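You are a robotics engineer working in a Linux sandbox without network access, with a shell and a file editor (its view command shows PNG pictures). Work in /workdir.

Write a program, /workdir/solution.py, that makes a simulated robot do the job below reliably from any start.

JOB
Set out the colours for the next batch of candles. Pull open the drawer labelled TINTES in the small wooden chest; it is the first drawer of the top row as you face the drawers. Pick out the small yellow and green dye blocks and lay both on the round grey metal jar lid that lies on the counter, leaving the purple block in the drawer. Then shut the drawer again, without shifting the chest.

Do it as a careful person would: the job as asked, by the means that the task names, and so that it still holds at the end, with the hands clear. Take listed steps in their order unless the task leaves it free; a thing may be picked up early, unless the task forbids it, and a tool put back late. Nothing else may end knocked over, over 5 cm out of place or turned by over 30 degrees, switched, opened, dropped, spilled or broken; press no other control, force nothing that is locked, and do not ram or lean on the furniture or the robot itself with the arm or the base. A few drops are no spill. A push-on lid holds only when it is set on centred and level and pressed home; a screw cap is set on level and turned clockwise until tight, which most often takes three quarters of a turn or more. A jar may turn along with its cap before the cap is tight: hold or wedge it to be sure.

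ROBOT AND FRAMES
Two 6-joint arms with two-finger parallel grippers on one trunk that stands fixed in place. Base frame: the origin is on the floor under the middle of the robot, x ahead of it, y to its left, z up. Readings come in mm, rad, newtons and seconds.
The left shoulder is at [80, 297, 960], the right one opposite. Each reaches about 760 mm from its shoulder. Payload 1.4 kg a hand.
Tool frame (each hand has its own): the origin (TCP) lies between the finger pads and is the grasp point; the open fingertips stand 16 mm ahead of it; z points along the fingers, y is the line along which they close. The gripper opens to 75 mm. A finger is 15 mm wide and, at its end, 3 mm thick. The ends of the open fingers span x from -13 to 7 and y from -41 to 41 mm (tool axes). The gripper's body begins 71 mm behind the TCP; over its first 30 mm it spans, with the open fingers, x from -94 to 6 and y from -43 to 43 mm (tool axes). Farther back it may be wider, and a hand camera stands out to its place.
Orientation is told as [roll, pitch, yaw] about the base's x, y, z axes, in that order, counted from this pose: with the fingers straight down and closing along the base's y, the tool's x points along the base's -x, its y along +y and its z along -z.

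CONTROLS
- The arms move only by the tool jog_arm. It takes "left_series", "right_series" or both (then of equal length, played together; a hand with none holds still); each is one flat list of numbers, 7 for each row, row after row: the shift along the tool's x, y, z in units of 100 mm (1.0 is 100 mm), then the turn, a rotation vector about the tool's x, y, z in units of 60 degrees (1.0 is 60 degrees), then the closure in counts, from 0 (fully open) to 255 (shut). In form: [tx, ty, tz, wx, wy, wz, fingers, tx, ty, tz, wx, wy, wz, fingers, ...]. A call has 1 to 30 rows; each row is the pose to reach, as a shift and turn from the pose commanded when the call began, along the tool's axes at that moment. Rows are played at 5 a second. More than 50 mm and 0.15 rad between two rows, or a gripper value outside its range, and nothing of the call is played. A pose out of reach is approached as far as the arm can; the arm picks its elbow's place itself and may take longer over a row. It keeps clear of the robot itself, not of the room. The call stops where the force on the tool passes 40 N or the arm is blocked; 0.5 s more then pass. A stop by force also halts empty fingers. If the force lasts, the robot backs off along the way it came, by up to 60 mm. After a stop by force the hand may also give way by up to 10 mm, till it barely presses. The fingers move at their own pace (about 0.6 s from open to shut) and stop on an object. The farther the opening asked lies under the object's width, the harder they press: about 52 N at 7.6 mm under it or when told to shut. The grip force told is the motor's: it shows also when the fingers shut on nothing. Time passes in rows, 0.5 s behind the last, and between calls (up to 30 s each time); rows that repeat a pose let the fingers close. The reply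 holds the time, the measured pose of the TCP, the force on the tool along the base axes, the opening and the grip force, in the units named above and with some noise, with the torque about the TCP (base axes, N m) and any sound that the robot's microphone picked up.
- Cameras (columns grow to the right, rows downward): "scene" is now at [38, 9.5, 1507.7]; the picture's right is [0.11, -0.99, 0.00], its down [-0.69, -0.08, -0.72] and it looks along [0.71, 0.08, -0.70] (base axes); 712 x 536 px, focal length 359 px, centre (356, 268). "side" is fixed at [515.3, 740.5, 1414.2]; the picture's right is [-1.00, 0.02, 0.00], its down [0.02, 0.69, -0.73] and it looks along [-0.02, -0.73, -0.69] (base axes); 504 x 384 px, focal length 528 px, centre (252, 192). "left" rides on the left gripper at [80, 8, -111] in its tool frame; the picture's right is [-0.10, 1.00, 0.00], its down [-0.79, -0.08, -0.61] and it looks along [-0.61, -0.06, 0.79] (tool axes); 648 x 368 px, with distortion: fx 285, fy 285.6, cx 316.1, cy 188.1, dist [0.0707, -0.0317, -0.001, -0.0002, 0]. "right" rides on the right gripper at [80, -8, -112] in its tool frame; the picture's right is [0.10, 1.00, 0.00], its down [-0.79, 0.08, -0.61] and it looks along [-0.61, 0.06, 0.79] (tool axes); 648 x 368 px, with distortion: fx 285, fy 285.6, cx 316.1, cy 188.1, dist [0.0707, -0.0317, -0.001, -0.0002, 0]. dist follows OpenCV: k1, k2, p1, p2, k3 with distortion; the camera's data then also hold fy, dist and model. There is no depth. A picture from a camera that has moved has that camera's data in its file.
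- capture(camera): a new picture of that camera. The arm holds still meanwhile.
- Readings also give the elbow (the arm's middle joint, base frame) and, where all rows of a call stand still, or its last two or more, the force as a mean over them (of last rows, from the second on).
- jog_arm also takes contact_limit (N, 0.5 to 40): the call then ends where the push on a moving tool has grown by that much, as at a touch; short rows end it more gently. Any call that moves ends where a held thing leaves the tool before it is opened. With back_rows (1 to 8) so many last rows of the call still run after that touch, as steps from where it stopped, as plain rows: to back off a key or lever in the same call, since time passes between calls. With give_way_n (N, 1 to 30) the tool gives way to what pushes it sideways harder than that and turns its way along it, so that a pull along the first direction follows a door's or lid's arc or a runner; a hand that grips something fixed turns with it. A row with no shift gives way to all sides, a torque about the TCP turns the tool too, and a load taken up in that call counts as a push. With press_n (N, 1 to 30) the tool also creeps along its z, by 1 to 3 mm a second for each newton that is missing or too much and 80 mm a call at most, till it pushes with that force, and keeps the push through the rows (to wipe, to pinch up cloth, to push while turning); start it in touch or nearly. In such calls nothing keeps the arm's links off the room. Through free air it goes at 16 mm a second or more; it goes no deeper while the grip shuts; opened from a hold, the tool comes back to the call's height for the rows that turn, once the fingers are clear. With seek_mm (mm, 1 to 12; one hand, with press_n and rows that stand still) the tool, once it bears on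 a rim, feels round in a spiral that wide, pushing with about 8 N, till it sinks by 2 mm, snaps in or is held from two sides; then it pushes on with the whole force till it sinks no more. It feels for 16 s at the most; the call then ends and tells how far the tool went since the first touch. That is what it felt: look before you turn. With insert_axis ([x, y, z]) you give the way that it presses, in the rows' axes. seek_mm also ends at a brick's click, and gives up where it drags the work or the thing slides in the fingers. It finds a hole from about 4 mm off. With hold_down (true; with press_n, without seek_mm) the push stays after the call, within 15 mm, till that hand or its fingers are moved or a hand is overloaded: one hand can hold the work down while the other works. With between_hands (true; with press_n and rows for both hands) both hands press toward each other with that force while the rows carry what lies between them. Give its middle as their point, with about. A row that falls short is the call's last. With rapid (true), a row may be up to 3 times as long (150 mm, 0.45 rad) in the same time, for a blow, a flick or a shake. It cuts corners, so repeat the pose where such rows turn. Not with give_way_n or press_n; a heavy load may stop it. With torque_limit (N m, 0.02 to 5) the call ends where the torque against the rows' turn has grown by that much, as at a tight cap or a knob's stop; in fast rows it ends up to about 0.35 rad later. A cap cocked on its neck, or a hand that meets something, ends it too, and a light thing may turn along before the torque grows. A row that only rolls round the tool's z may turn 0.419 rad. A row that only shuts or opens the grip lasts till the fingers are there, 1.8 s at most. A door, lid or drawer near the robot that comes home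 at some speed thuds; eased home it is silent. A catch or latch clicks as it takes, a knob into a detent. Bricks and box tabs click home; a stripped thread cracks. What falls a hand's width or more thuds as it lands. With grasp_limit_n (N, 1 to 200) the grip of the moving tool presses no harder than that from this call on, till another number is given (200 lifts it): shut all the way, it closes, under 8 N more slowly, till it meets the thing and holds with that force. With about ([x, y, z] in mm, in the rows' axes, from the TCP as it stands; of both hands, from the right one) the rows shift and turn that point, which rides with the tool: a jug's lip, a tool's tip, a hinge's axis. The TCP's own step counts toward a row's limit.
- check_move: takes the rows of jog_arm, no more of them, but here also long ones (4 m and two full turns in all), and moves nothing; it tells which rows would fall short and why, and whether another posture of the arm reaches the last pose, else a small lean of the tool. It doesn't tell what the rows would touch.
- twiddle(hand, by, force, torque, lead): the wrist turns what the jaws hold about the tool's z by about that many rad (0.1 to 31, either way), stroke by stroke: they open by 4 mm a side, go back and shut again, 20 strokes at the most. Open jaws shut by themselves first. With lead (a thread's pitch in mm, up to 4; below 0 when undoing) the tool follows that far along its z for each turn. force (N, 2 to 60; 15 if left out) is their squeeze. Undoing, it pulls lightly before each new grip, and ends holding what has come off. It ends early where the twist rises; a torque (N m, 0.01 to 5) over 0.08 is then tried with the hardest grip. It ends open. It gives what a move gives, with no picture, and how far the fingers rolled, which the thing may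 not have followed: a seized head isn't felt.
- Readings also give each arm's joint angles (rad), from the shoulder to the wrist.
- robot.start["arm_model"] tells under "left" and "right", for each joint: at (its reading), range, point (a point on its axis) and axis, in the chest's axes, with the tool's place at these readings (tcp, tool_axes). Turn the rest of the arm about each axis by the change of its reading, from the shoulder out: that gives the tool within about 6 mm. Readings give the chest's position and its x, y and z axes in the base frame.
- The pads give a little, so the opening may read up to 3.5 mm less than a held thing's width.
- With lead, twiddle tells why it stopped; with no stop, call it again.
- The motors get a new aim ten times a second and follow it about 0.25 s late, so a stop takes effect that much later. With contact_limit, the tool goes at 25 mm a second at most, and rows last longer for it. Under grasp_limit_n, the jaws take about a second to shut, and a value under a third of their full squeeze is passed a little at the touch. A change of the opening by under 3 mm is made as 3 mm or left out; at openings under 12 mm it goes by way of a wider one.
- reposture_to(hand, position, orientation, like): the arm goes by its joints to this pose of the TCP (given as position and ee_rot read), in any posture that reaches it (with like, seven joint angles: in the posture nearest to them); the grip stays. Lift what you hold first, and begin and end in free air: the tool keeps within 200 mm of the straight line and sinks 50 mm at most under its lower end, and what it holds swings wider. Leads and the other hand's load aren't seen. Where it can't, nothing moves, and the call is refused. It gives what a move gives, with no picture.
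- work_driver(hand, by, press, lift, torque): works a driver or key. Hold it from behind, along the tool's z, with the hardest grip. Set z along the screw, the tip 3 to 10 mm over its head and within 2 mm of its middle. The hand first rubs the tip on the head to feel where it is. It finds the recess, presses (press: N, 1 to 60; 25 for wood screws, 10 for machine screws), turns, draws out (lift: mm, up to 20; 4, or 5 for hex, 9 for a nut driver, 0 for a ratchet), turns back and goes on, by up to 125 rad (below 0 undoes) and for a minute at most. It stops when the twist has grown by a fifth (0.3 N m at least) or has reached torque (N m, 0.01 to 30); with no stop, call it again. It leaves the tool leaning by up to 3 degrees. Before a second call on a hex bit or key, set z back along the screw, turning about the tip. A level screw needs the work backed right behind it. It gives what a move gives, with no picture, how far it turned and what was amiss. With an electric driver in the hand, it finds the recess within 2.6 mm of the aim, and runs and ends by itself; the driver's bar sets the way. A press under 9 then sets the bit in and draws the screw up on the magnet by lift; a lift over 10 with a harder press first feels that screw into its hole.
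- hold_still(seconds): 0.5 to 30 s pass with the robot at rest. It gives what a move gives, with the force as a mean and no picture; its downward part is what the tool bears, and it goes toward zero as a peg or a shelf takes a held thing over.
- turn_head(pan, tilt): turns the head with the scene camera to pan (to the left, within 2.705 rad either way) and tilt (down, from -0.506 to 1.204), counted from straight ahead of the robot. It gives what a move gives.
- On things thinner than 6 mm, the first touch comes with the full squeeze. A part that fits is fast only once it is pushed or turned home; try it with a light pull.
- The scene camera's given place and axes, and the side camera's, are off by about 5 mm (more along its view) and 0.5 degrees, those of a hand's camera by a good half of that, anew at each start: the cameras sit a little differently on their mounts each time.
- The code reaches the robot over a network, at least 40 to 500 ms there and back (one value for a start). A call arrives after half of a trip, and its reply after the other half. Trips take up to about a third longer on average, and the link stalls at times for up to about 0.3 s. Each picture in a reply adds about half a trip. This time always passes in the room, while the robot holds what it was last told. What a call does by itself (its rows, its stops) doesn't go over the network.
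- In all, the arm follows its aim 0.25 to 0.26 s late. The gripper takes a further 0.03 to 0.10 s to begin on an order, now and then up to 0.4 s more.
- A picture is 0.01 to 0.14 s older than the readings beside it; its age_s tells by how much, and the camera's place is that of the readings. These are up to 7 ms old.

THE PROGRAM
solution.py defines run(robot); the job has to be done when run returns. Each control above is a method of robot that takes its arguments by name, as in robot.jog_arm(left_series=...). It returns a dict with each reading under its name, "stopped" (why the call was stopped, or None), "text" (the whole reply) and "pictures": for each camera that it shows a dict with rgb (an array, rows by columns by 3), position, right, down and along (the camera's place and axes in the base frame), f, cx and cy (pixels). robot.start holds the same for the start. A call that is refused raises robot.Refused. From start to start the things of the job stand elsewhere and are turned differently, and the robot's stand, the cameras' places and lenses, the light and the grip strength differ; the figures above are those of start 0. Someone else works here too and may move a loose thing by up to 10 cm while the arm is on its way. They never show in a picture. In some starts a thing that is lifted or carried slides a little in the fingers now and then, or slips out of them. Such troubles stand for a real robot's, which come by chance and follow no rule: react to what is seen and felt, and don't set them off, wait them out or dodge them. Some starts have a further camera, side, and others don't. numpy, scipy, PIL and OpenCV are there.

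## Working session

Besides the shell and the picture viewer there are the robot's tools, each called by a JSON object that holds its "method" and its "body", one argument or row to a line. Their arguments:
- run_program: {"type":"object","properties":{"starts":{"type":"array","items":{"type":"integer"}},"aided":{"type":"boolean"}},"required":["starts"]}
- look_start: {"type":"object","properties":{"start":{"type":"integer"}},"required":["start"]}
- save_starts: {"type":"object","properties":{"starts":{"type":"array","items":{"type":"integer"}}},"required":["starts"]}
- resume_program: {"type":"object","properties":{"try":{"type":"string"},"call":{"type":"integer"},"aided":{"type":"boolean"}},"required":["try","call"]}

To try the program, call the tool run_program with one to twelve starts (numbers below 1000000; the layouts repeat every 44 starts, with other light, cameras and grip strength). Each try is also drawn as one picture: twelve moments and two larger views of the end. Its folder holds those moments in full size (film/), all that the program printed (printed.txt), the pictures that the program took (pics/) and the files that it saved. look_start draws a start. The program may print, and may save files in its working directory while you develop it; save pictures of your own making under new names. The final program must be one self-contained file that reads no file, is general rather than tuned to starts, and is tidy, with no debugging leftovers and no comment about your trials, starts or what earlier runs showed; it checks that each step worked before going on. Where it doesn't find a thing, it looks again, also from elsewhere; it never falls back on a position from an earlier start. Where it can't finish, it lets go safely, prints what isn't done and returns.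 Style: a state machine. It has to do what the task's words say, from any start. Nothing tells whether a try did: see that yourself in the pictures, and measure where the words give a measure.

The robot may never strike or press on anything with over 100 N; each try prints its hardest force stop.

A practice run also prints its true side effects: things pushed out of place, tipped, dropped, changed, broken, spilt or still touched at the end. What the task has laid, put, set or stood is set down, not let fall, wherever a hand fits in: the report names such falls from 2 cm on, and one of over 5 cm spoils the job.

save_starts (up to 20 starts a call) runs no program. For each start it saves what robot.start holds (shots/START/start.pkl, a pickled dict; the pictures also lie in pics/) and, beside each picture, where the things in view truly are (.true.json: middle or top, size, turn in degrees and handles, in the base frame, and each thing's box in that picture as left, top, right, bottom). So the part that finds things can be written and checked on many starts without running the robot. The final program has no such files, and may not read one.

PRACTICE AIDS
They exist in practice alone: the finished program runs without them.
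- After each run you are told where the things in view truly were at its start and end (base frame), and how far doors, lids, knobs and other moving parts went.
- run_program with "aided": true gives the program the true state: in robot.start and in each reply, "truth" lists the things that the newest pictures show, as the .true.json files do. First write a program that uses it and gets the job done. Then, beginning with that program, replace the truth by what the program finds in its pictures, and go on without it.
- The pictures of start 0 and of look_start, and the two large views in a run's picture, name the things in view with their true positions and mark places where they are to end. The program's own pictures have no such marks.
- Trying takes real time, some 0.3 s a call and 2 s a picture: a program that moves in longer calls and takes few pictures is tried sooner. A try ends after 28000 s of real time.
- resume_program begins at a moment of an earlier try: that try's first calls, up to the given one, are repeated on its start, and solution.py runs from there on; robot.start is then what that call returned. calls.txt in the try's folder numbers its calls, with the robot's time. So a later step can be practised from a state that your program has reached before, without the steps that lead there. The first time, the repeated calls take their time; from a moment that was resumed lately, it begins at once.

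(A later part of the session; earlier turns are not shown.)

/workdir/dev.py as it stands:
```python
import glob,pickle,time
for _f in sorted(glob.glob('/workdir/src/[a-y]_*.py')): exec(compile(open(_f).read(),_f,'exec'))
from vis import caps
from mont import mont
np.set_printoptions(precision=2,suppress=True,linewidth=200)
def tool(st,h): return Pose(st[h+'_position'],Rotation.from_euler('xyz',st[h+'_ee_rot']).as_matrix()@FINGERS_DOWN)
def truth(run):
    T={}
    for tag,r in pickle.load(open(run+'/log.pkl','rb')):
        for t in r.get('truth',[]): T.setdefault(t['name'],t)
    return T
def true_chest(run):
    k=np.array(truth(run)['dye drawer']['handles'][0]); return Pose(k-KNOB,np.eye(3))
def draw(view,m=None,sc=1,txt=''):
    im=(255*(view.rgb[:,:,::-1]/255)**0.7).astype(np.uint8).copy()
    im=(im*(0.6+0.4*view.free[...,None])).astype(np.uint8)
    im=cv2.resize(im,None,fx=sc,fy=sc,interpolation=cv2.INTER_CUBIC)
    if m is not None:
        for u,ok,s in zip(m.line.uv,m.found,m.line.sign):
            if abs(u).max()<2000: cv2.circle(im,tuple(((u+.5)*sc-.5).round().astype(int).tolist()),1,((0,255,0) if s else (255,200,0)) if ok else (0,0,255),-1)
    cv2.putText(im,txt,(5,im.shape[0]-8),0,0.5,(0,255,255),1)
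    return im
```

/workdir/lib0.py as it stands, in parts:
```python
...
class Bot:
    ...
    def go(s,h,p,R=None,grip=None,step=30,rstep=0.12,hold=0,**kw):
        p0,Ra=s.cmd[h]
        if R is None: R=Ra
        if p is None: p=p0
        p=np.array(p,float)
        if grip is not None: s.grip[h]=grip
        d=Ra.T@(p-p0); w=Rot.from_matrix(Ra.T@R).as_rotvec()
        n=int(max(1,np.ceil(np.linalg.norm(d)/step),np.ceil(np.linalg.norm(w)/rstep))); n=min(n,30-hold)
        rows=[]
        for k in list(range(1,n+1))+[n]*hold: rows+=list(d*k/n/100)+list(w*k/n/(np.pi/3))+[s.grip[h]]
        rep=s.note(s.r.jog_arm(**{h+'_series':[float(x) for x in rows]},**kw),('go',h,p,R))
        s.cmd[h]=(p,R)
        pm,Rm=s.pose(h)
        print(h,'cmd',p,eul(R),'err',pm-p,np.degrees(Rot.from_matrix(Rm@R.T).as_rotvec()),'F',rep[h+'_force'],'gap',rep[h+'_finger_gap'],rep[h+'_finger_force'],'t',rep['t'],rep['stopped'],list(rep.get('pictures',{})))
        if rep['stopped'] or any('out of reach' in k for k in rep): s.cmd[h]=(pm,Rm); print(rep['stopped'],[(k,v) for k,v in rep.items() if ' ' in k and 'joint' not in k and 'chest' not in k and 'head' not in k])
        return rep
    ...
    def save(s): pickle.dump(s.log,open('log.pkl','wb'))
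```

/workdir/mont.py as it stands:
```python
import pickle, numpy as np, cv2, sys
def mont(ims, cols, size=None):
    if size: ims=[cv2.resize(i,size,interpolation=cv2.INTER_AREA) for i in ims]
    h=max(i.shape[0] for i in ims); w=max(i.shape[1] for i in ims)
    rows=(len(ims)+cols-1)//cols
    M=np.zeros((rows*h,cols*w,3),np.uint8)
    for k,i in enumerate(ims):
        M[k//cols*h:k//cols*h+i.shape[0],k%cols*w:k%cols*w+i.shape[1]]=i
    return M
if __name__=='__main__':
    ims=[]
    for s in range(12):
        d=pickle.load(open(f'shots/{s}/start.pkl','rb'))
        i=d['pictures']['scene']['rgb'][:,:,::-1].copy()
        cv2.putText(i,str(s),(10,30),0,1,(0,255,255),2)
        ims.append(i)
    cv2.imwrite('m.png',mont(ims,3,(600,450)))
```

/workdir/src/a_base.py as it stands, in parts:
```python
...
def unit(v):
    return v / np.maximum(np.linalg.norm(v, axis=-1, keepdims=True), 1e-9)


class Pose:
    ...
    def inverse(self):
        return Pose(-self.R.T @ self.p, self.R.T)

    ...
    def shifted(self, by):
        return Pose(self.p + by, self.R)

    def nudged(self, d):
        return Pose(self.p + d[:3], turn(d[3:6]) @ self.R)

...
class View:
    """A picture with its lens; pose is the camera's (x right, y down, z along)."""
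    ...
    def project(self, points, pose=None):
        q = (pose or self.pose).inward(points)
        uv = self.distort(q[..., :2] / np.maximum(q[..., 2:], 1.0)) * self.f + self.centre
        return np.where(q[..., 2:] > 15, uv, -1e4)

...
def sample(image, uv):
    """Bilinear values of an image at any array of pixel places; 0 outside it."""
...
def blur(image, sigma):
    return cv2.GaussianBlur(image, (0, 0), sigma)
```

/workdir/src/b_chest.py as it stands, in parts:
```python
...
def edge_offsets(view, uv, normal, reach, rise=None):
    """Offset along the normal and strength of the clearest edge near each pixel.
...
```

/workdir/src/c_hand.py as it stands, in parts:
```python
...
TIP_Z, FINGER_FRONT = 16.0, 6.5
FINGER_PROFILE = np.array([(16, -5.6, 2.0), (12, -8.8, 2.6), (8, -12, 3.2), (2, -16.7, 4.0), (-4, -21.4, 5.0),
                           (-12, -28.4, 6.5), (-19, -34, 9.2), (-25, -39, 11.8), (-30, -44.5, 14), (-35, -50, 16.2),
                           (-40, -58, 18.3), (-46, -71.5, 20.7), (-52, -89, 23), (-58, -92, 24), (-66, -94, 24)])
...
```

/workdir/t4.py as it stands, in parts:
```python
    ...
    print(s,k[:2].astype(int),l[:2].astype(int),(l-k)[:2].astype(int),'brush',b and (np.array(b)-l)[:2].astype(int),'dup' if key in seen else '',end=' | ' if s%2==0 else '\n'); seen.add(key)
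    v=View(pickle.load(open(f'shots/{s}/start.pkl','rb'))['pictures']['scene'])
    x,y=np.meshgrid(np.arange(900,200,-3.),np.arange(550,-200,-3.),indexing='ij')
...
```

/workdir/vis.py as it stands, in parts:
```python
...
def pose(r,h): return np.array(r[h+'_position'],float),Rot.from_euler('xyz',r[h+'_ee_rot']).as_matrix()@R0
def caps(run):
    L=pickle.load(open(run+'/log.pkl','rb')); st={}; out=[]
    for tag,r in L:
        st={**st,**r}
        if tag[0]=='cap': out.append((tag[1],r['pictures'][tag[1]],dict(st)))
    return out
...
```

View /workdir/m.png

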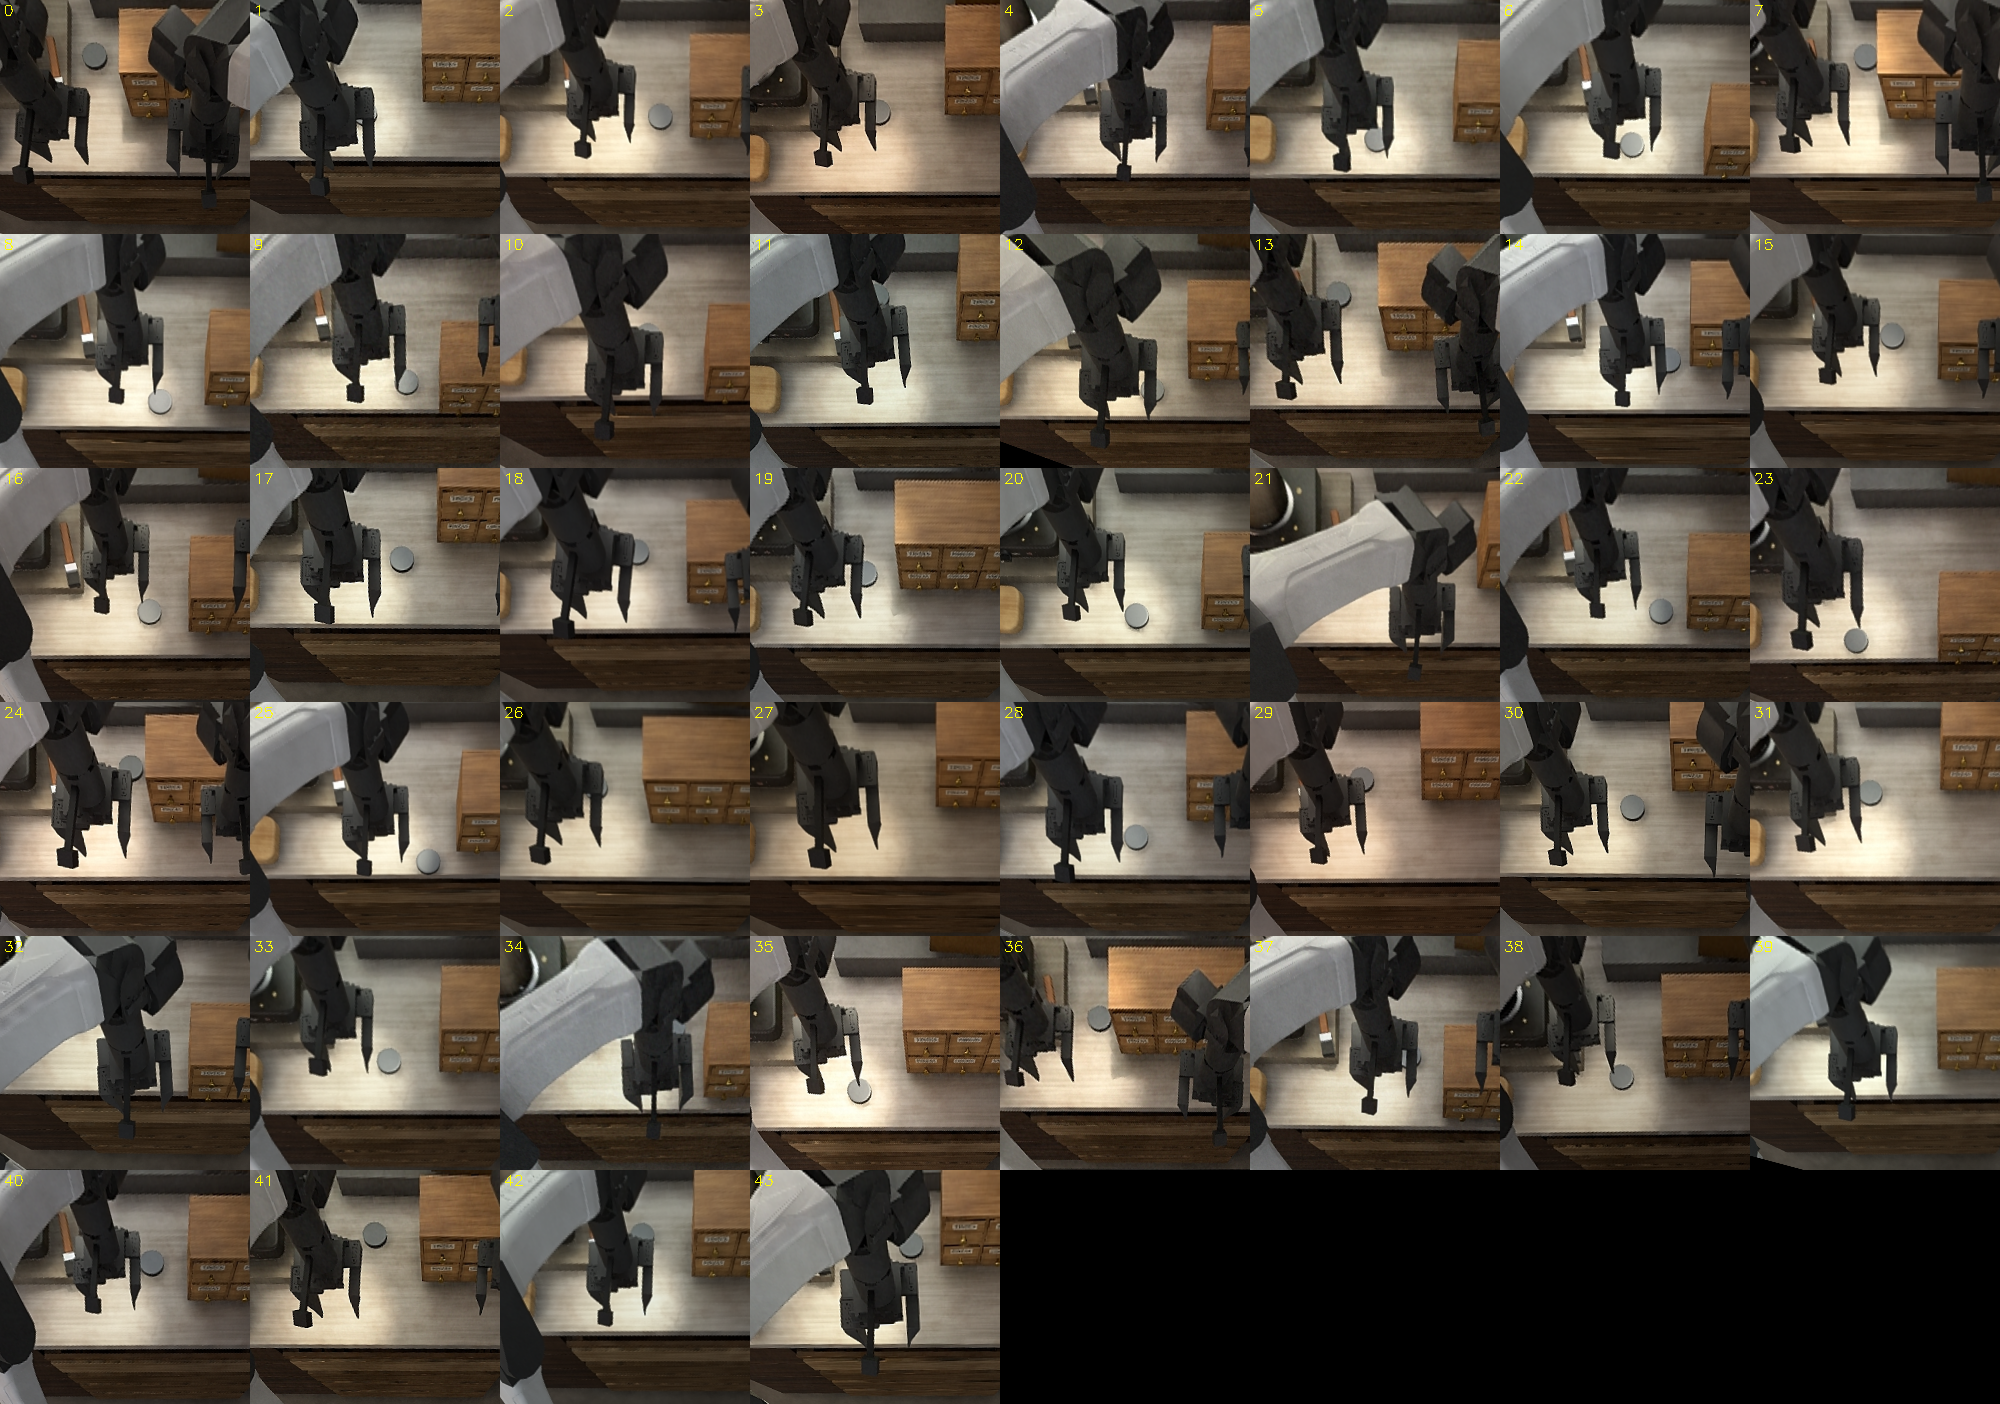

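```bash
cd /workdir && cat >> src/c_hand.py <<'EOF'


def finger_silhouette(gap):
    """Points on the fingers' outline as their own camera sees it, and for each a point just inside."""
    z = np.r_[np.arange(15.0, -10, -2), np.arange(-10.0, -46, -3)]
    back, thick = (np.interp(-z, -FINGER_PROFILE[:, 0], FINGER_PROFILE[:, i]) for i in (1, 2))
    inner = np.c_[back, 0 * z, z][z > -30]
    outer = np.c_[FINGER_FRONT + 0 * z, thick, z]
    end = np.c_[np.full(4, back[0]), np.linspace(0.2, 1.8, 4), np.full(4, TIP_Z)]
    edges = [(inner, [0, 1, 0]), (outer, [0, -1, 0]), (end, [1, 0, 0])]
    return [((line + [0, gap / 2, 0]) * [1, side, 1], np.multiply(inward, [1, side, 1]))
            for side in (-1, 1) for line, inward in edges]


class Mount:
    """The hand camera's true place on the tool, told by where the fingers show in its pictures."""

    STEPS = np.arange(-10, 10.1, 0.5), np.arange(-10, 10.1, 0.5), np.arange(-14, 14.1, 1.0)

    def __init__(self, nominal):
        self.nominal = self.pose = nominal
        along = unit([0, 0, TIP_Z] - nominal.p)
        across = unit(np.cross(along, nominal.R[:, 0]))
        self.axes = np.array([np.cross(across, along), across, along])
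        self.shifts = np.stack(np.meshgrid(*self.STEPS, indexing="ij"), -1)
        self.score = -0.5 * ((self.shifts / [3, 3, 5]) ** 2).sum(-1) * 0.3
        self.pictures = 0

    def learn(self, view, gap):
        if self.pictures >= 5 or gap < 20:
            return
        self.pictures += 1
        rgb = blur(view.rgb, 0.8)
        value = rgb.max(-1) + 0.7 * (rgb[..., 0] - rgb[..., 2]).clip(0)
        contrast = cv2.dilate(value, np.ones((7, 7))) - cv2.erode(value, np.ones((7, 7)))
        slope = np.dstack(np.gradient(value)[::-1]) * (2.5 / (blur(contrast, 2.0) + 25))[..., None]
        for line, inward in finger_silhouette(gap):
            uv = view.project(line, self.nominal)
            normal = unit(np.gradient(uv, axis=0)[:, ::-1] * [1, -1])
            normal *= np.sign(((uv - view.project(line + inward, self.nominal)) * normal).sum(1))[:, None]
            for point, outward in zip(line, normal):
                seen = view.project(point - self.shifts @ self.axes, self.nominal)
                self.score += sample((slope @ outward).astype(np.float32), seen).clip(0)
        weight = np.exp(self.score - self.score.max())
        shift = np.tensordot(weight, self.shifts, 3) / weight.sum()
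        self.pose = self.nominal.shifted(shift @ self.axes)
EOF
cat > t5.py <<'EOF'
from dev import *
ims=[]; res=[]
for s in (5,7,17,23,28,84):
    C=caps('runs/007_start%d'%s)
    for h in('left','right'):
        M=None; o=[]; n=0
        for k,(c,p,st) in enumerate(C):
            if c!=h or st[h+'_finger_gap']<20: continue
            v=View(p); nom=tool(st,h).inverse()@v.pose; g=st[h+'_finger_gap']
            M=M or Mount(nom); t=time.time(); M.learn(v,g); m=Mount(nom); m.learn(v,g); o.append('%d:%s'%(g,(nom.R.T@(m.pose.p-nom.p)).round(1)))
            n+=1
            if n in(1,3):
                im=cv2.resize((255*(v.rgb[:,:,::-1]/255)**0.7).astype(np.uint8),None,fx=3,fy=3,interpolation=cv2.INTER_CUBIC)
                for line,_ in finger_silhouette(g):
                    for u in v.project(line,m.pose): cv2.circle(im,tuple(((u+.5)*3-.5).round().astype(int).tolist()),1,(0,0,255),-1)
                if s in(5,84): ims.append(im[380:900,480:1460])
            if n==5: break
        print(s,h,(nom.R.T@(M.pose.p-nom.p)).round(1),' '.join(o),'%.1fs'%(time.time()-t))
cv2.imwrite('m.png',mont(ims[:6],2))
EOF
python t5.py
```

```text
5 left [-2.   2.5  5.4] 75:[-2.   0.9  4.5] 25:[-2.   1.6  4.7] 25:[-2.   1.6  6.8] 25:[-2.1  2.7  3.4] 25:[-1.9  2.7  6.4] 0.5s
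5 right [-2.  -1.6  3.5] 75:[-2.  -1.7  3.7] 45:[-1.5 -1.7  3.9] 45:[-1.5 -1.8  4.4] 24:[-1.7 -2.5  8.8] 24:[-1.6 -2.8 10.7] 0.5s
7 left [1.2 2.5 7.6] 75:[1.  1.9 7.9] 46:[1.  2.2 7.9] 46:[1.1 1.4 9.3] 25:[ 1.1  1.6 12.1] 25:[ 1.2  1.7 12. ] 0.4s
7 right [1.9 0.2 0.2] 75:[ 1.6  0.3 -1.1] 25:[1.9 0.6 1.6] 25:[ 2.  -0.2  2.5] 25:[1.7 0.2 2.2] 25:[ 1.5 -0.1  3.3] 0.5s
17 left [1.2 2.5 4.8] 75:[1.  1.1 3.6] 74:[1.  2.9 4.1] 74:[0.5 2.3 4.9] 74:[1.  2.2 4.8] 0.5s
17 right [1.  4.5 5.9] 75:[ 0.1 -0.5  5.2] 46:[ 0.5 -1.2  4.3] 46:[ 0.5 -0.5  4.9] 25:[1.  6.3 7.3] 0.5s
23 left [ 1.6 -3.5 -0.4] 74:[ 2.  -4.4 -1.4] 25:[ 1.6 -3.8  1.9] 25:[ 1.5 -4.3  3.5] 25:[ 1.5 -4.1  2.3] 25:[ 1.9 -3.9  2.4] 0.5s
23 right [ 0.2 -1.8  5. ] 74:[ 0.1 -1.4  4.2] 46:[ 0.5 -1.7  5. ] 46:[ 0.5 -1.7  5. ] 24:[ 0.5 -1.8  7.9] 24:[ 0.5 -2.4  9.6] 0.4s
28 left [ 0.  -1.   7.7] 75:[ 0.5 -1.3  5.9] 25:[ 1.  -0.9  8.2] 25:[ 1.  -1.2  8.1] 25:[-0.3  0.9 -2.7] 25:[-0.2 -0.6  4.4] 0.5s
28 right [0.7 0.2 2.1] 75:[ 0.5 -0.   2.5] 46:[0.5 0.6 2.9] 46:[0.5 0.3 2.9] 25:[ 0.6 -0.3  6.6] 25:[ 0.5 -1.3 10.9] 0.5s
84 left [ 0.8 -0.4  7. ] 75:[0.5 0.8 7.5] 25:[ 1.1 -1.2 10.5] 25:[0.6 3.1 9.1] 25:[1.2 0.1 9.8] 25:[0.7 0.1 6.4] 0.4s
84 right [-0.3 -1.6  1.4] 75:[ 0.3 -1.8  1.9] 46:[ 0.2 -1.7  0.9] 46:[ 0.5 -2.1  1.4] 25:[-0.  -2.7  7.5] 25:[ 0.  -2.9 10.1] 0.4s
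```

View /workdir/m.png

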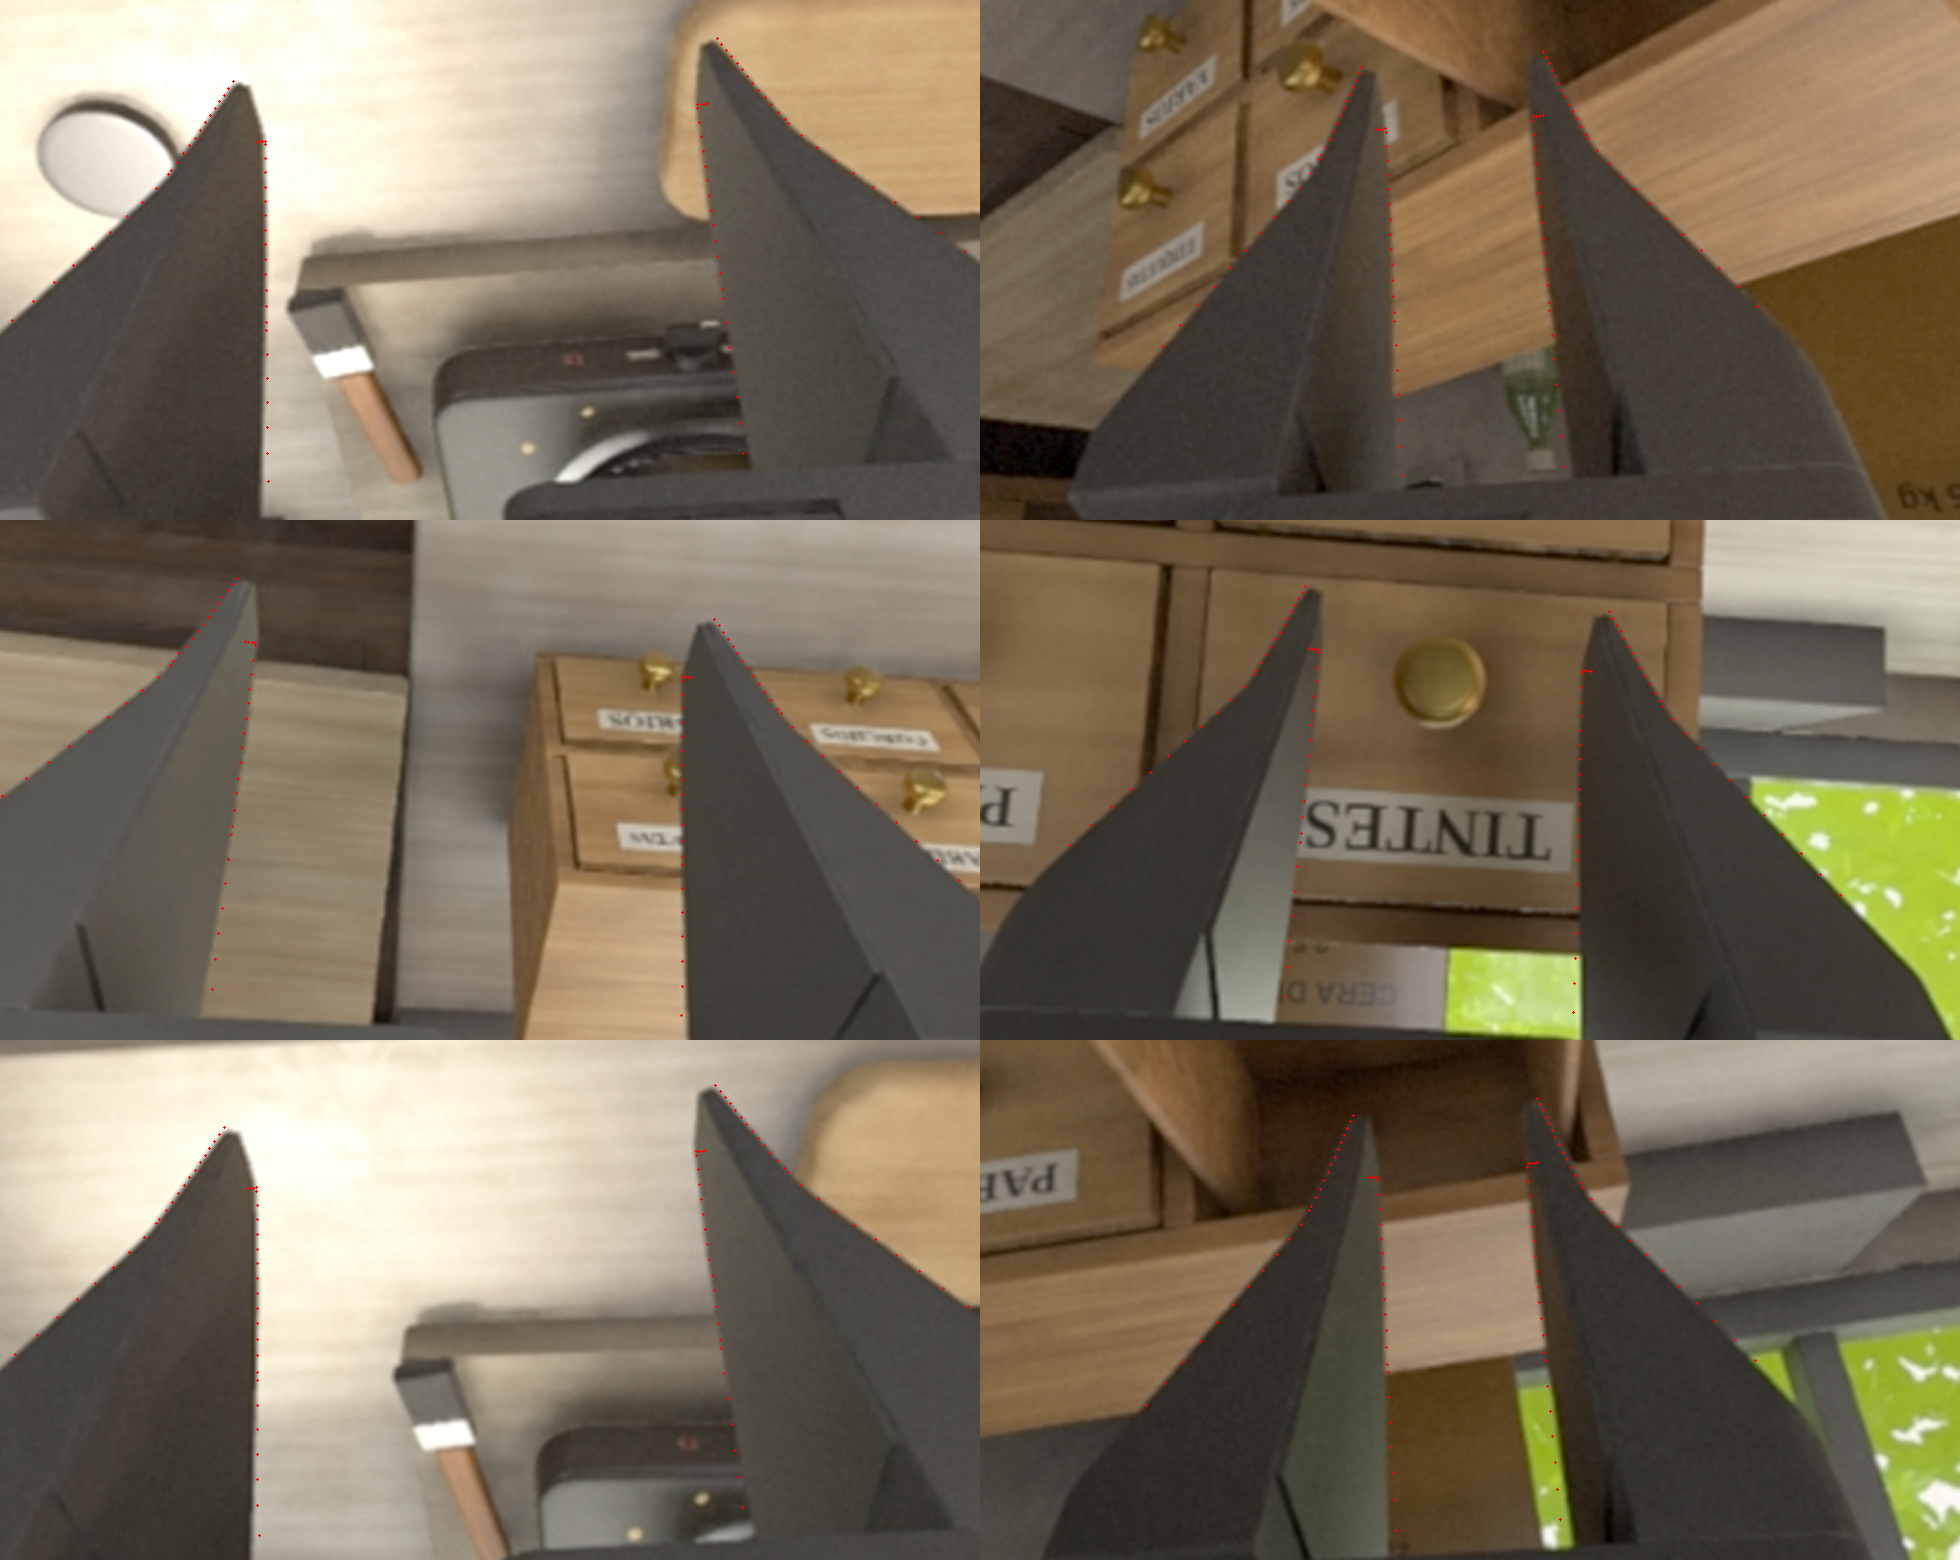

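```bash
cd /workdir && cat > fitfinger.py <<'EOF'
from dev import *
from scipy.optimize import least_squares
from scipy.sparse import lil_matrix
import os
items=[]  # (group, view, nominal, gap)
g=0
for s in range(48):
    d=pickle.load(open(f'shots/{s}/start.pkl','rb'))
    for h in('left','right'):
        v=View(d['pictures'][h]); v.rgb=v.rgb.astype(np.uint8); v.free=None; items.append((g,v,tool(d,h).inverse()@v.pose,d[h+'_finger_gap'])); g+=1
for s in (5,7,17,23,28,84):
    C=caps('runs/007_start%d'%s)
    for h in('left','right'):
        seen={}
        for c,p,st in C:
            if c!=h: continue
            key=round(st[h+'_finger_gap']/8); seen[key]=seen.get(key,0)+1
            if seen[key]>3 or st[h+'_finger_force']>3: continue
            v=View(p); v.rgb=v.rgb.astype(np.uint8); v.free=None; items.append((g,v,tool(st,h).inverse()@v.pose,st[h+'_finger_gap']))
        g+=1
G=g; print(len(items),G)
if os.path.exists('ff0.npy'): X=np.load('ff0.npy')
else:
    X=np.zeros((G,6)); done=set()
    for g,v,nom,gap in items:
        if g in done: continue
        v.rgb=v.rgb.astype(np.float32); m=Mount(nom); m.learn(v,gap); X[g,:3]=m.pose.p-nom.p; done.add(g); v.rgb=v.rgb.astype(np.uint8)
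    np.save('ff0.npy',X)
ZK=np.array([16,8,0,-6,-11,-15,-19,-27,-35,-43,-50.])
P=FINGER_PROFILE
th=np.r_[np.interp(-ZK,-P[:,0],P[:,2]),-5.6,0.79,0,0,16,6.5,0,0]
def curves(t):
    n=len(ZK); b0,bs,yi,ys,tz,fx,fs,yt=t[n:]
    z=np.r_[np.arange(14.0,-10,-2),np.arange(-10.0,-49,-2.5)]; zi=z[z>-26]
    outer=np.c_[fx+fs*(z-16),np.interp(-z,-ZK,t[:n]),z+(tz-16)*(z+50)/66]
    inner=np.c_[b0+bs*(zi-16),yi+ys*(zi-16),zi+(tz-16)]
    a=np.linspace(0.15,0.85,5); tip=np.c_[b0+(fx-b0)*a,yi+(yt-yi)*a,tz+0*a]
    a=np.linspace(0.35,0.65,3); end=np.c_[fx+0*a,yt+(t[0]-yt)*a,tz+0*a]
    return [outer,inner,tip,end]
def proj(t,x,v,nom,gap):
    return [v.project((c+[0,gap/2,0])*[1,sd,1],nom.nudged(x)) for sd in(-1,1) for c in curves(t)]
ones=np.ones((368,648),np.float32)
for it in range(7):
    obs=[]
    for g,v,nom,gap in items:
        U=proj(th,X[g],v,nom,gap); N=np.concatenate([unit(np.gradient(u,axis=0)[:,::-1]*[1,-1]) for u in U]); U=np.concatenate(U)
        v.rgb=v.rgb.astype(np.float32); v.free=ones; off,stg=edge_offsets(v,U,N,3.5 if it<3 else 2); v.rgb=v.rgb.astype(np.uint8)
        obs.append((U+N*off[:,None],N,np.clip((stg-0.12)/0.3,0,1)))
    nt=len(th); H=np.zeros((nt+6*G,)*2); b=np.zeros(nt+6*G); E=[]
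    for (g,v,nom,gap),(U,N,w) in zip(items,obs):
        f=lambda p:((np.concatenate(proj(p[:nt],p[nt:],v,nom,gap))-U)*N).sum(1)
        p=np.r_[th,X[g]]; r=f(p); Jm=np.stack([(f(p+1e-4*e)-r)/1e-4 for e in np.eye(len(p))],1)
        ww=w/(1+(r/(1.5 if it<3 else 0.6))**2)**2*2; idx=np.r_[np.arange(nt),nt+6*g+np.arange(6)]
        H[np.ix_(idx,idx)]+=(Jm.T*ww)@Jm; b[idx]-=(Jm.T*ww)@r; E.append(np.where(w>0.5,r,np.nan))
    pri=np.r_[np.full(nt,1e-3),np.tile([1/6,1/6,1/6]+[1/0.004**2]*3,G)]; pri[len(ZK)+5:len(ZK)+8]=[1e4,1e8,1e4]
    H+=np.diag(pri); b[nt:]-=pri[nt:]*X.ravel(); d=np.linalg.solve(H,b); th+=d[:nt]; X+=d[nt:].reshape(G,6)
    print(it,'mad',np.nanmedian(np.abs(E)).round(2),th[:len(ZK)],th[len(ZK):])
S=np.array([nom.R.T@X[g,:3] for g,v,nom,gap in items[:96]]); print('mean',S.mean(0),'sd',S.std(0),'max',np.abs(S).max(0),np.degrees(X[:96,3:].std(0)))
print(np.sqrt(np.diag(np.linalg.inv(H)))[len(ZK):nt])
print(np.nanmedian(E,0).round(1))
for g in range(96,G):
    nom=[i for i in items if i[0]==g][0][2]; print((nom.R.T@X[g,:3]).round(1),end=' ')
EOF
timeout 550 python fitfinger.py
```

```text
163 108
0 mad 0.47 [ 2.25  3.72  5.06  6.13  7.    8.32  9.97 13.25 16.54 19.83 22.6 ] [-6.    0.82 -0.14 -0.02 14.12  6.5  -0.    0.01]
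1 mad 0.22 [ 2.6   4.04  5.4   6.45  7.33  8.74 10.42 13.67 16.94 20.22 23.03] [-5.98  0.85 -0.17 -0.03 14.08  6.5  -0.    0.  ]
2 mad 0.19 [ 2.7   4.11  5.48  6.52  7.4   8.86 10.51 13.77 17.04 20.31 23.12] [-6.11  0.85 -0.16 -0.04 14.11  6.5  -0.   -0.  ]
3 mad 0.18 [ 2.71  4.11  5.48  6.51  7.39  8.87 10.52 13.78 17.05 20.32 23.12] [-6.34  0.85 -0.14 -0.04 14.1   6.5  -0.   -0.01]
4 mad 0.17 [ 2.71  4.1   5.48  6.51  7.39  8.87 10.52 13.78 17.05 20.33 23.13] [-6.52  0.84 -0.13 -0.04 14.1   6.5  -0.   -0.02]
5 mad 0.16 [ 2.71  4.1   5.48  6.52  7.39  8.88 10.52 13.79 17.05 20.33 23.13] [-6.65  0.84 -0.12 -0.04 14.11  6.5  -0.   -0.02]
6 mad 0.16 [ 2.71  4.11  5.48  6.52  7.4   8.88 10.53 13.79 17.06 20.33 23.13] [-6.75  0.84 -0.11 -0.04 14.11  6.5  -0.   -0.03]
mean [-0.07  0.02 -0.18] sd [1.55 1.63 3.56] max [4.96 5.06 8.89] [0.14 0.13 0.11]
[0.12 0.01 0.03 0.   0.24 0.01 0.   0.01]
[ 0.   0.   0.   0.   0.   0.   0.   0.   0.   0.   0.   0.   0.1 -0.   0.1  0.   0.   0.   0.   0.   0.   0.  -0.   0.  -0.  -0.  -0.  -0.1  0.6  0.4  0.3  0.1 -0.1 -0.3 -0.3 -0.3 -0.3 -0.2 -0.2
 -0.1 -0.1 -0.1 -0.   0.   0.1  0.1  0.2 -0.2  0.   0.1  0.1  0.1 -0.1  0.1  0.1  0.1  0.1  0.   0.1  0.1  0.1  0.1  0.   0.1  0.1  0.   0.1  0.   0.1  0.   0.   0.   0.   0.   0.   0.   0.  -0.
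 -0.   0.  -0.  -0.1 -0.1 -0.7 -0.5 -0.4 -0.2 -0.   0.2  0.2  0.2  0.2  0.2  0.1  0.1  0.  -0.  -0.1 -0.1 -0.2 -0.2 -0.3  0.3  0.   0.  -0.  -0.   0.1  0.  -0.1]
[-2.3  1.4  2. ] [-1.7 -2.1  1.1] [1.1 2.6 5.6] [ 2.   0.8 -3.3] [0.6 1.1 1.8] [ 0.8 -0.6  2.8] [ 2.3 -3.7 -3.2] [ 0.9 -1.6  1.9] [ 1.7 -1.1  4. ] [ 0.9 -0.   0.3] [1.2 1.  5.5] [-0.6 -1.7 -1.2] 
```

```bash
cd /workdir && python - <<'EOF'
s=open('fitfinger.py').read()
s=s.replace("-5.6,0.79,0,0,16,6.5,0,0]","-6.5,0.84,0,-0.04,14.1,6.5,0,0,0,0]").replace("b0,bs,yi,ys,tz,fx,fs,yt=t[n:]","b0,bs,yi,ys,tz,fx,fs,yt,c1,c2=t[n:]")
s=s.replace("b0+bs*(zi-16),yi+ys*(zi-16)","b0+bs*(zi-16)+c1*np.maximum(0,-zi)/10,yi+ys*(zi-16)+c2*np.maximum(0,-zi)/10")
s=s.replace("[1e4,1e8,1e4]","[1e4,1e8,1e-3]").replace("[1/6,1/6,1/6]+[1/0.004**2]*3","[1/4,1/4,1/8]+[1/0.004**2]*3").replace("range(7)","range(9)")
s+="\nprint(curves(th))\n"
open('fitfinger.py','w').write(s)
EOF
timeout 570 python fitfinger.py | tail -n +8 | tr -s ' \n' ' '
```

```text
6 mad 0.12 [ 2.74 4.13 5.51 6.55 7.43 8.92 10.57 13.83 17.11 20.39 23.19] [-4.61 0.9 -0.06 -0.01 14.21 6.5 -0. -0.04 -0.13 0.54] 7 mad 0.12 [ 2.74 4.13 5.51 6.55 7.43 8.92 10.57 13.84 17.11 20.39 23.2 ] [-4.61 0.9 -0.06 -0.01 14.21 6.5 -0. -0.04 -0.12 0.54] 8 mad 0.12 [ 2.74 4.13 5.51 6.55 7.43 8.92 10.57 13.84 17.11 20.39 23.2 ] [-4.61 0.9 -0.06 -0.01 14.22 6.5 -0. -0.03 -0.13 0.54] mean [-0.06 -0.03 -0.22] sd [1.52 1.63 3.57] max [4.86 5.13 8.85] [0.15 0.13 0.12] [0.15 0.02 0.03 0. 0.28 0.01 0. 0.03 0.24 0.05] [ 0.1 0.1 0.1 0.1 0.1 0. 0.1 0. 0.1 0. 0. 0. 0.1 -0. 0.1 0. 0. 0. 0. 0. 0. -0. -0. -0. -0. -0. -0. -0.1 0.1 0. -0.1 -0.1 -0.1 -0.2 -0.1 0. 0. 0. 0. 0. 0. -0.1 -0. -0. -0. -0.1 -0.1 0. 0. 0. 0.1 -0. -0.1 0. 0.1 0.1 0.1 0.1 0.1 0.1 0.1 0.1 0. 0.1 0.1 0.1 0.1 0. 0.1 0. 0. 0. 0. 0. 0.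 0. 0. -0. 0. 0. 0. -0.1 -0.1 -0.1 -0.1 -0. -0. 0.1 0.1 0.1 -0.1 -0.1 -0.1 -0.1 -0.1 -0.1 -0.1 -0.1 -0. -0. -0. -0. 0.1 0. -0. 0. 0. 0.2 0. -0.1] [-2.3 1.4 2. ] [-1.8 -2.1 1. ] [1.2 2.5 5.6] [ 1.9 0.7 -3.1] [0.6 1.1 1.7] [ 0.9 -0.6 2.5] [ 2.4 -3.6 -3.1] [ 0.8 -1.7 1.8] [ 1.7 -1.2 4. ] [ 0.9 -0.1 0.3] [1.4 0.8 5.6] [-0.7 -1.8 -1.3] [array([[ 6.5 , 3.09, 12.27], [ 6.5 , 3.44, 10.33], [ 6.5 , 3.79, 8.38], [ 6.5 , 4.13, 6.44], [ 6.5 , 4.48, 4.49], [ 6.5 , 4.82, 2.54], [ 6.5 , 5.17, 0.6 ], [ 6.5 , 5.51, -1.35], [ 6.5 , 5.86, -3.29], [ 6.5 , 6.2 , -5.24], [ 6.5 , 6.55, -7.19], [ 6.5 , 6.9 , -9.13], [ 6.5 , 7.26, -11.08], [ 6.5 , 7.99, -13.51], [ 6.5 , 8.92, -15.94], [ 6.5 , 9.95, -18.38], [ 6.5 , 10.98, -20.81], [ 6.5 , 12. , -23.24], [ 6.5 , 13.02, -25.67], [ 6.51, 14.04, -28.11], [ 6.51, 15.07, -30.54], [ 6.51, 16.09, -32.97], [ 6.51, 17.11, -35.4 ], [ 6.51, 18.14, -37.84], [ 6.51, 19.16, -40.27], [ 6.51, 20.19, -42.7 ], [ 6.51, 21.2 , -45.13], [ 6.51, 22.2 , -47.57]]), array([[ -6.4 , -0.04, 12.22], [ -8.2 , -0.02, 10.22], [-10. , 0. , 8.22], [-11.8 , 0.02, 6.22], [-13.6 , 0.04, 4.22], [-15.4 , 0.06, 2.22], [-17.2 , 0.08, 0.22], [-19. , 0.1 , -1.78], [-20.83, 0.23, -3.78], [-22.65, 0.36, -5.78], [-24.48, 0.48, -7.78], [-26.3 , 0.61, -9.78], [-28.13, 0.74, -11.78], [-30.41, 0.9 , -14.28], [-32.69, 1.06, -16.78], [-34.97, 1.22, -19.28], [-37.26, 1.39, -21.78], [-39.54, 1.55, -24.28], [-41.82, 1.71, -26.78]]), array([[-2.94, -0.06, 14.22], [-1. , -0.05, 14.22], [ 0.95, -0.05, 14.22], [ 2.89, -0.04, 14.22], [ 4.83, -0.04, 14.22]]), array([[ 6.5 , 0.94, 14.22], [ 6.5 , 1.35, 14.22], [ 6.5 , 1.77, 14.22]])] 
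```

```bash
cd /workdir && cat > src/c_hand.py <<'EOF'


# The fingers in the tool's frame: at each z, the x of the back edge and the thickness.
TIP_Z, FINGER_FRONT = 16.0, 6.5
FINGER_PROFILE = np.array([(16, -4.6, 2.7), (8, -10.2, 3.8), (2, -15.6, 4.9), (-4, -21, 6.0), (-12, -28.3, 7.4),
                           (-19, -34.7, 10.3), (-25, -40.2, 12.8), (-30, -45, 14.9), (-35, -50, 17), (-40, -58, 19),
                           (-46, -71.5, 21.5), (-52, -89, 23.5), (-58, -92, 24), (-66, -94, 24)])
# A finger's outline as its own camera sees it: the line's ends (y from the pad), the way inward, its samples.
FINGER_OUTLINE = [((6.5, 2.9, 13.2), (6.5, 7.2, -11), (0, -1, 0), 12),
                  ((6.5, 7.8, -13), (6.5, 21.2, -45.1), (0, -1, 0), 10),
                  ((-5.5, 0, 13.2), (-19, 0.1, -1.8), (0, 1, 0), 8),
                  ((-20.8, 0.2, -3.8), (-35, 1.2, -19.3), (0, 1, 0), 5),
                  ((-3, 0, 14.2), (4.8, 0, 14.2), (0, 1, 0), 4),
                  ((6.5, 0.9, 14.2), (6.5, 1.8, 14.2), (-1, 0, 0), 4)]


def mask_own_hand(view, mount, gap):
    """Marks the pixels that the hand hides from its own camera; mount is the camera's pose on the tool."""
    hidden = np.zeros(view.free.shape, np.uint8)
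    z, back, thick = FINGER_PROFILE.T
    for side in (-1, 1):
        rings = np.stack([np.stack(np.broadcast_arrays(x, side * (gap / 2 + y), z), -1)
                          for x in (FINGER_FRONT, back) for y in (0.0, thick)], 1)
        for pair in zip(rings, rings[1:]):
            corners = view.project(np.concatenate(pair), mount).astype(np.int32)
            cv2.fillConvexPoly(hidden, cv2.convexHull(corners), 1)
    body = [(x, y, z) for x in (FINGER_FRONT + 4, -40) for y in (-48, 48) for z in (-58, -100)]
    body += [(FINGER_FRONT + 4, side * (gap / 2 + 24), z) for side in (-1, 1) for z in (-58, -80)]
    cv2.fillConvexPoly(hidden, cv2.convexHull(view.project(body, mount).astype(np.int32)), 1)
    view.free = 1.0 - cv2.dilate(hidden, np.ones((7, 7), np.uint8)).astype(np.float32)


class Mount:
    """The hand camera's true place on the tool, told by where the fingers show in its first pictures."""

    def __init__(self, nominal):
        self.nominal = self.pose = nominal
        across, along = np.arange(-7, 7.1, 0.4), np.arange(-13, 13.1, 0.8)
        shifts = np.stack(np.meshgrid(across, across, along, indexing="ij"), -1)
        self.shifts = shifts @ nominal.R.T
        self.score = -0.15 * ((shifts / [1.7, 1.7, 3.6]) ** 2).sum(-1)
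        self.pictures = 0

    def learn(self, view, gap):
        if self.pictures >= 6 or gap < 20:
            return
        self.pictures += 1
        rgb = blur(view.rgb, 0.7)
        value = rgb.max(-1) + 0.7 * (rgb[..., 0] - rgb[..., 2]).clip(0)
        contrast = cv2.morphologyEx(value, cv2.MORPH_GRADIENT, np.ones((7, 7)))
        slope = np.dstack(np.gradient(value)[::-1]) * (2.5 / (blur(contrast, 2.0) + 25))[..., None]
        for side in (-1, 1):
            for start, end, inward, count in FINGER_OUTLINE:
                line = (np.linspace(start, end, count) + [0, gap / 2, 0]) * [1, side, 1]
                first, last, inside = view.project([line[0], line[-1], line[0] + np.multiply(inward, [1, side, 1])],
                                                   self.nominal)
                normal = unit((last - first)[::-1] * [1, -1])
                rise = (slope @ normal * np.sign((first - inside) @ normal)).clip(0).astype(np.float32)
                for point in line:
                    self.score += sample(rise, view.project(point - self.shifts, self.nominal))
        weight = np.exp(self.score - self.score.max())
        self.pose = self.nominal.shifted(np.tensordot(weight, self.shifts, 3) / weight.sum())
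EOF
sed -i 's/for line,_ in finger_silhouette(g):/for line in []:/' t5.py; python t5.py
```

```text
5 left [-2.2  2.2  3.2] 75:[-2.   1.   2.1] 25:[-2.2  1.2  1.6] 25:[-1.9  1.8  1.7] 25:[-1.9  2.6  0.3] 25:[-1.8  3.   1.9] 0.3s
5 right [-2.1 -2.   1. ] 75:[-2.  -1.7  1.4] 45:[-1.4 -1.8  1.1] 45:[-1.7 -1.7  0.8] 24:[-1.8 -2.3  2.6] 24:[-1.8 -2.2  2.1] 0.3s
7 left [1.1 1.9 6.4] 75:[1.  1.9 6. ] 46:[1.  1.9 5.9] 46:[1.1 1.4 6.3] 25:[1.1 1.5 8.3] 25:[1.3 1.6 8.2] 0.3s
7 right [ 1.7 -0.1 -3. ] 75:[ 1.6  0.6 -4.2] 25:[ 1.8  0.3 -1.9] 25:[ 2.  -0.  -2.3] 25:[ 1.8  0.2 -2.6] 25:[ 1.5  0.  -2.2] 0.3s
17 left [1.2 2.4 2.9] 75:[0.9 1.  1.7] 74:[1.  2.9 2.2] 74:[0.6 2.3 2.9] 74:[1.  2.2 2.6] 0.4s
17 right [1.2 4.2 4. ] 75:[ 0.2 -0.4  2.7] 46:[ 0.6 -1.5  2.1] 46:[ 0.5 -0.8  3. ] 25:[1.1 6.  4.3] 0.3s
23 left [ 1.8 -3.8 -3.5] 74:[ 2.1 -4.5 -3.7] 25:[ 1.8 -3.8 -3.2] 25:[ 1.8 -4.1 -3. ] 25:[ 1.7 -4.  -3.7] 25:[ 1.8 -4.  -3. ] 0.3s
23 right [ 0.4 -2.   2.6] 74:[ 0.2 -1.5  2.3] 46:[ 0.6 -1.8  2.1] 46:[ 0.6 -1.8  2.1] 24:[ 0.6 -1.7  2.5] 24:[ 0.3 -2.1  3.2] 0.3s
28 left [ 0.2 -1.4  5.7] 75:[ 0.6 -1.2  3.5] 25:[ 1.  -1.1  4.2] 25:[ 1.  -1.3  4.2] 25:[-0.   0.1 -3. ] 25:[ 0.1 -1.6  4.9] 0.3s
28 right [ 0.8 -0.3  0.5] 75:[ 0.6 -0.   0.2] 46:[0.6 0.3 0.5] 46:[0.6 0.1 0.4] 25:[ 0.7 -0.4  1.7] 25:[ 0.6 -0.6  2.5] 0.3s
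84 left [ 0.8 -0.6  4.6] 75:[0.6 0.8 5.3] 25:[ 1.  -0.9  4.3] 25:[0.7 2.6 6.4] 25:[1.3 0.1 4.9] 25:[ 0.8 -0.2  4.1] 0.3s
84 right [-0.1 -1.7 -1.3] 75:[ 0.2 -1.8 -0.8] 46:[ 0.2 -1.8 -2. ] 46:[ 0.2 -2.1 -2.2] 25:[-0.1 -2.2 -0.5] 25:[ 0.2 -1.8 -1.2] 0.3s
```

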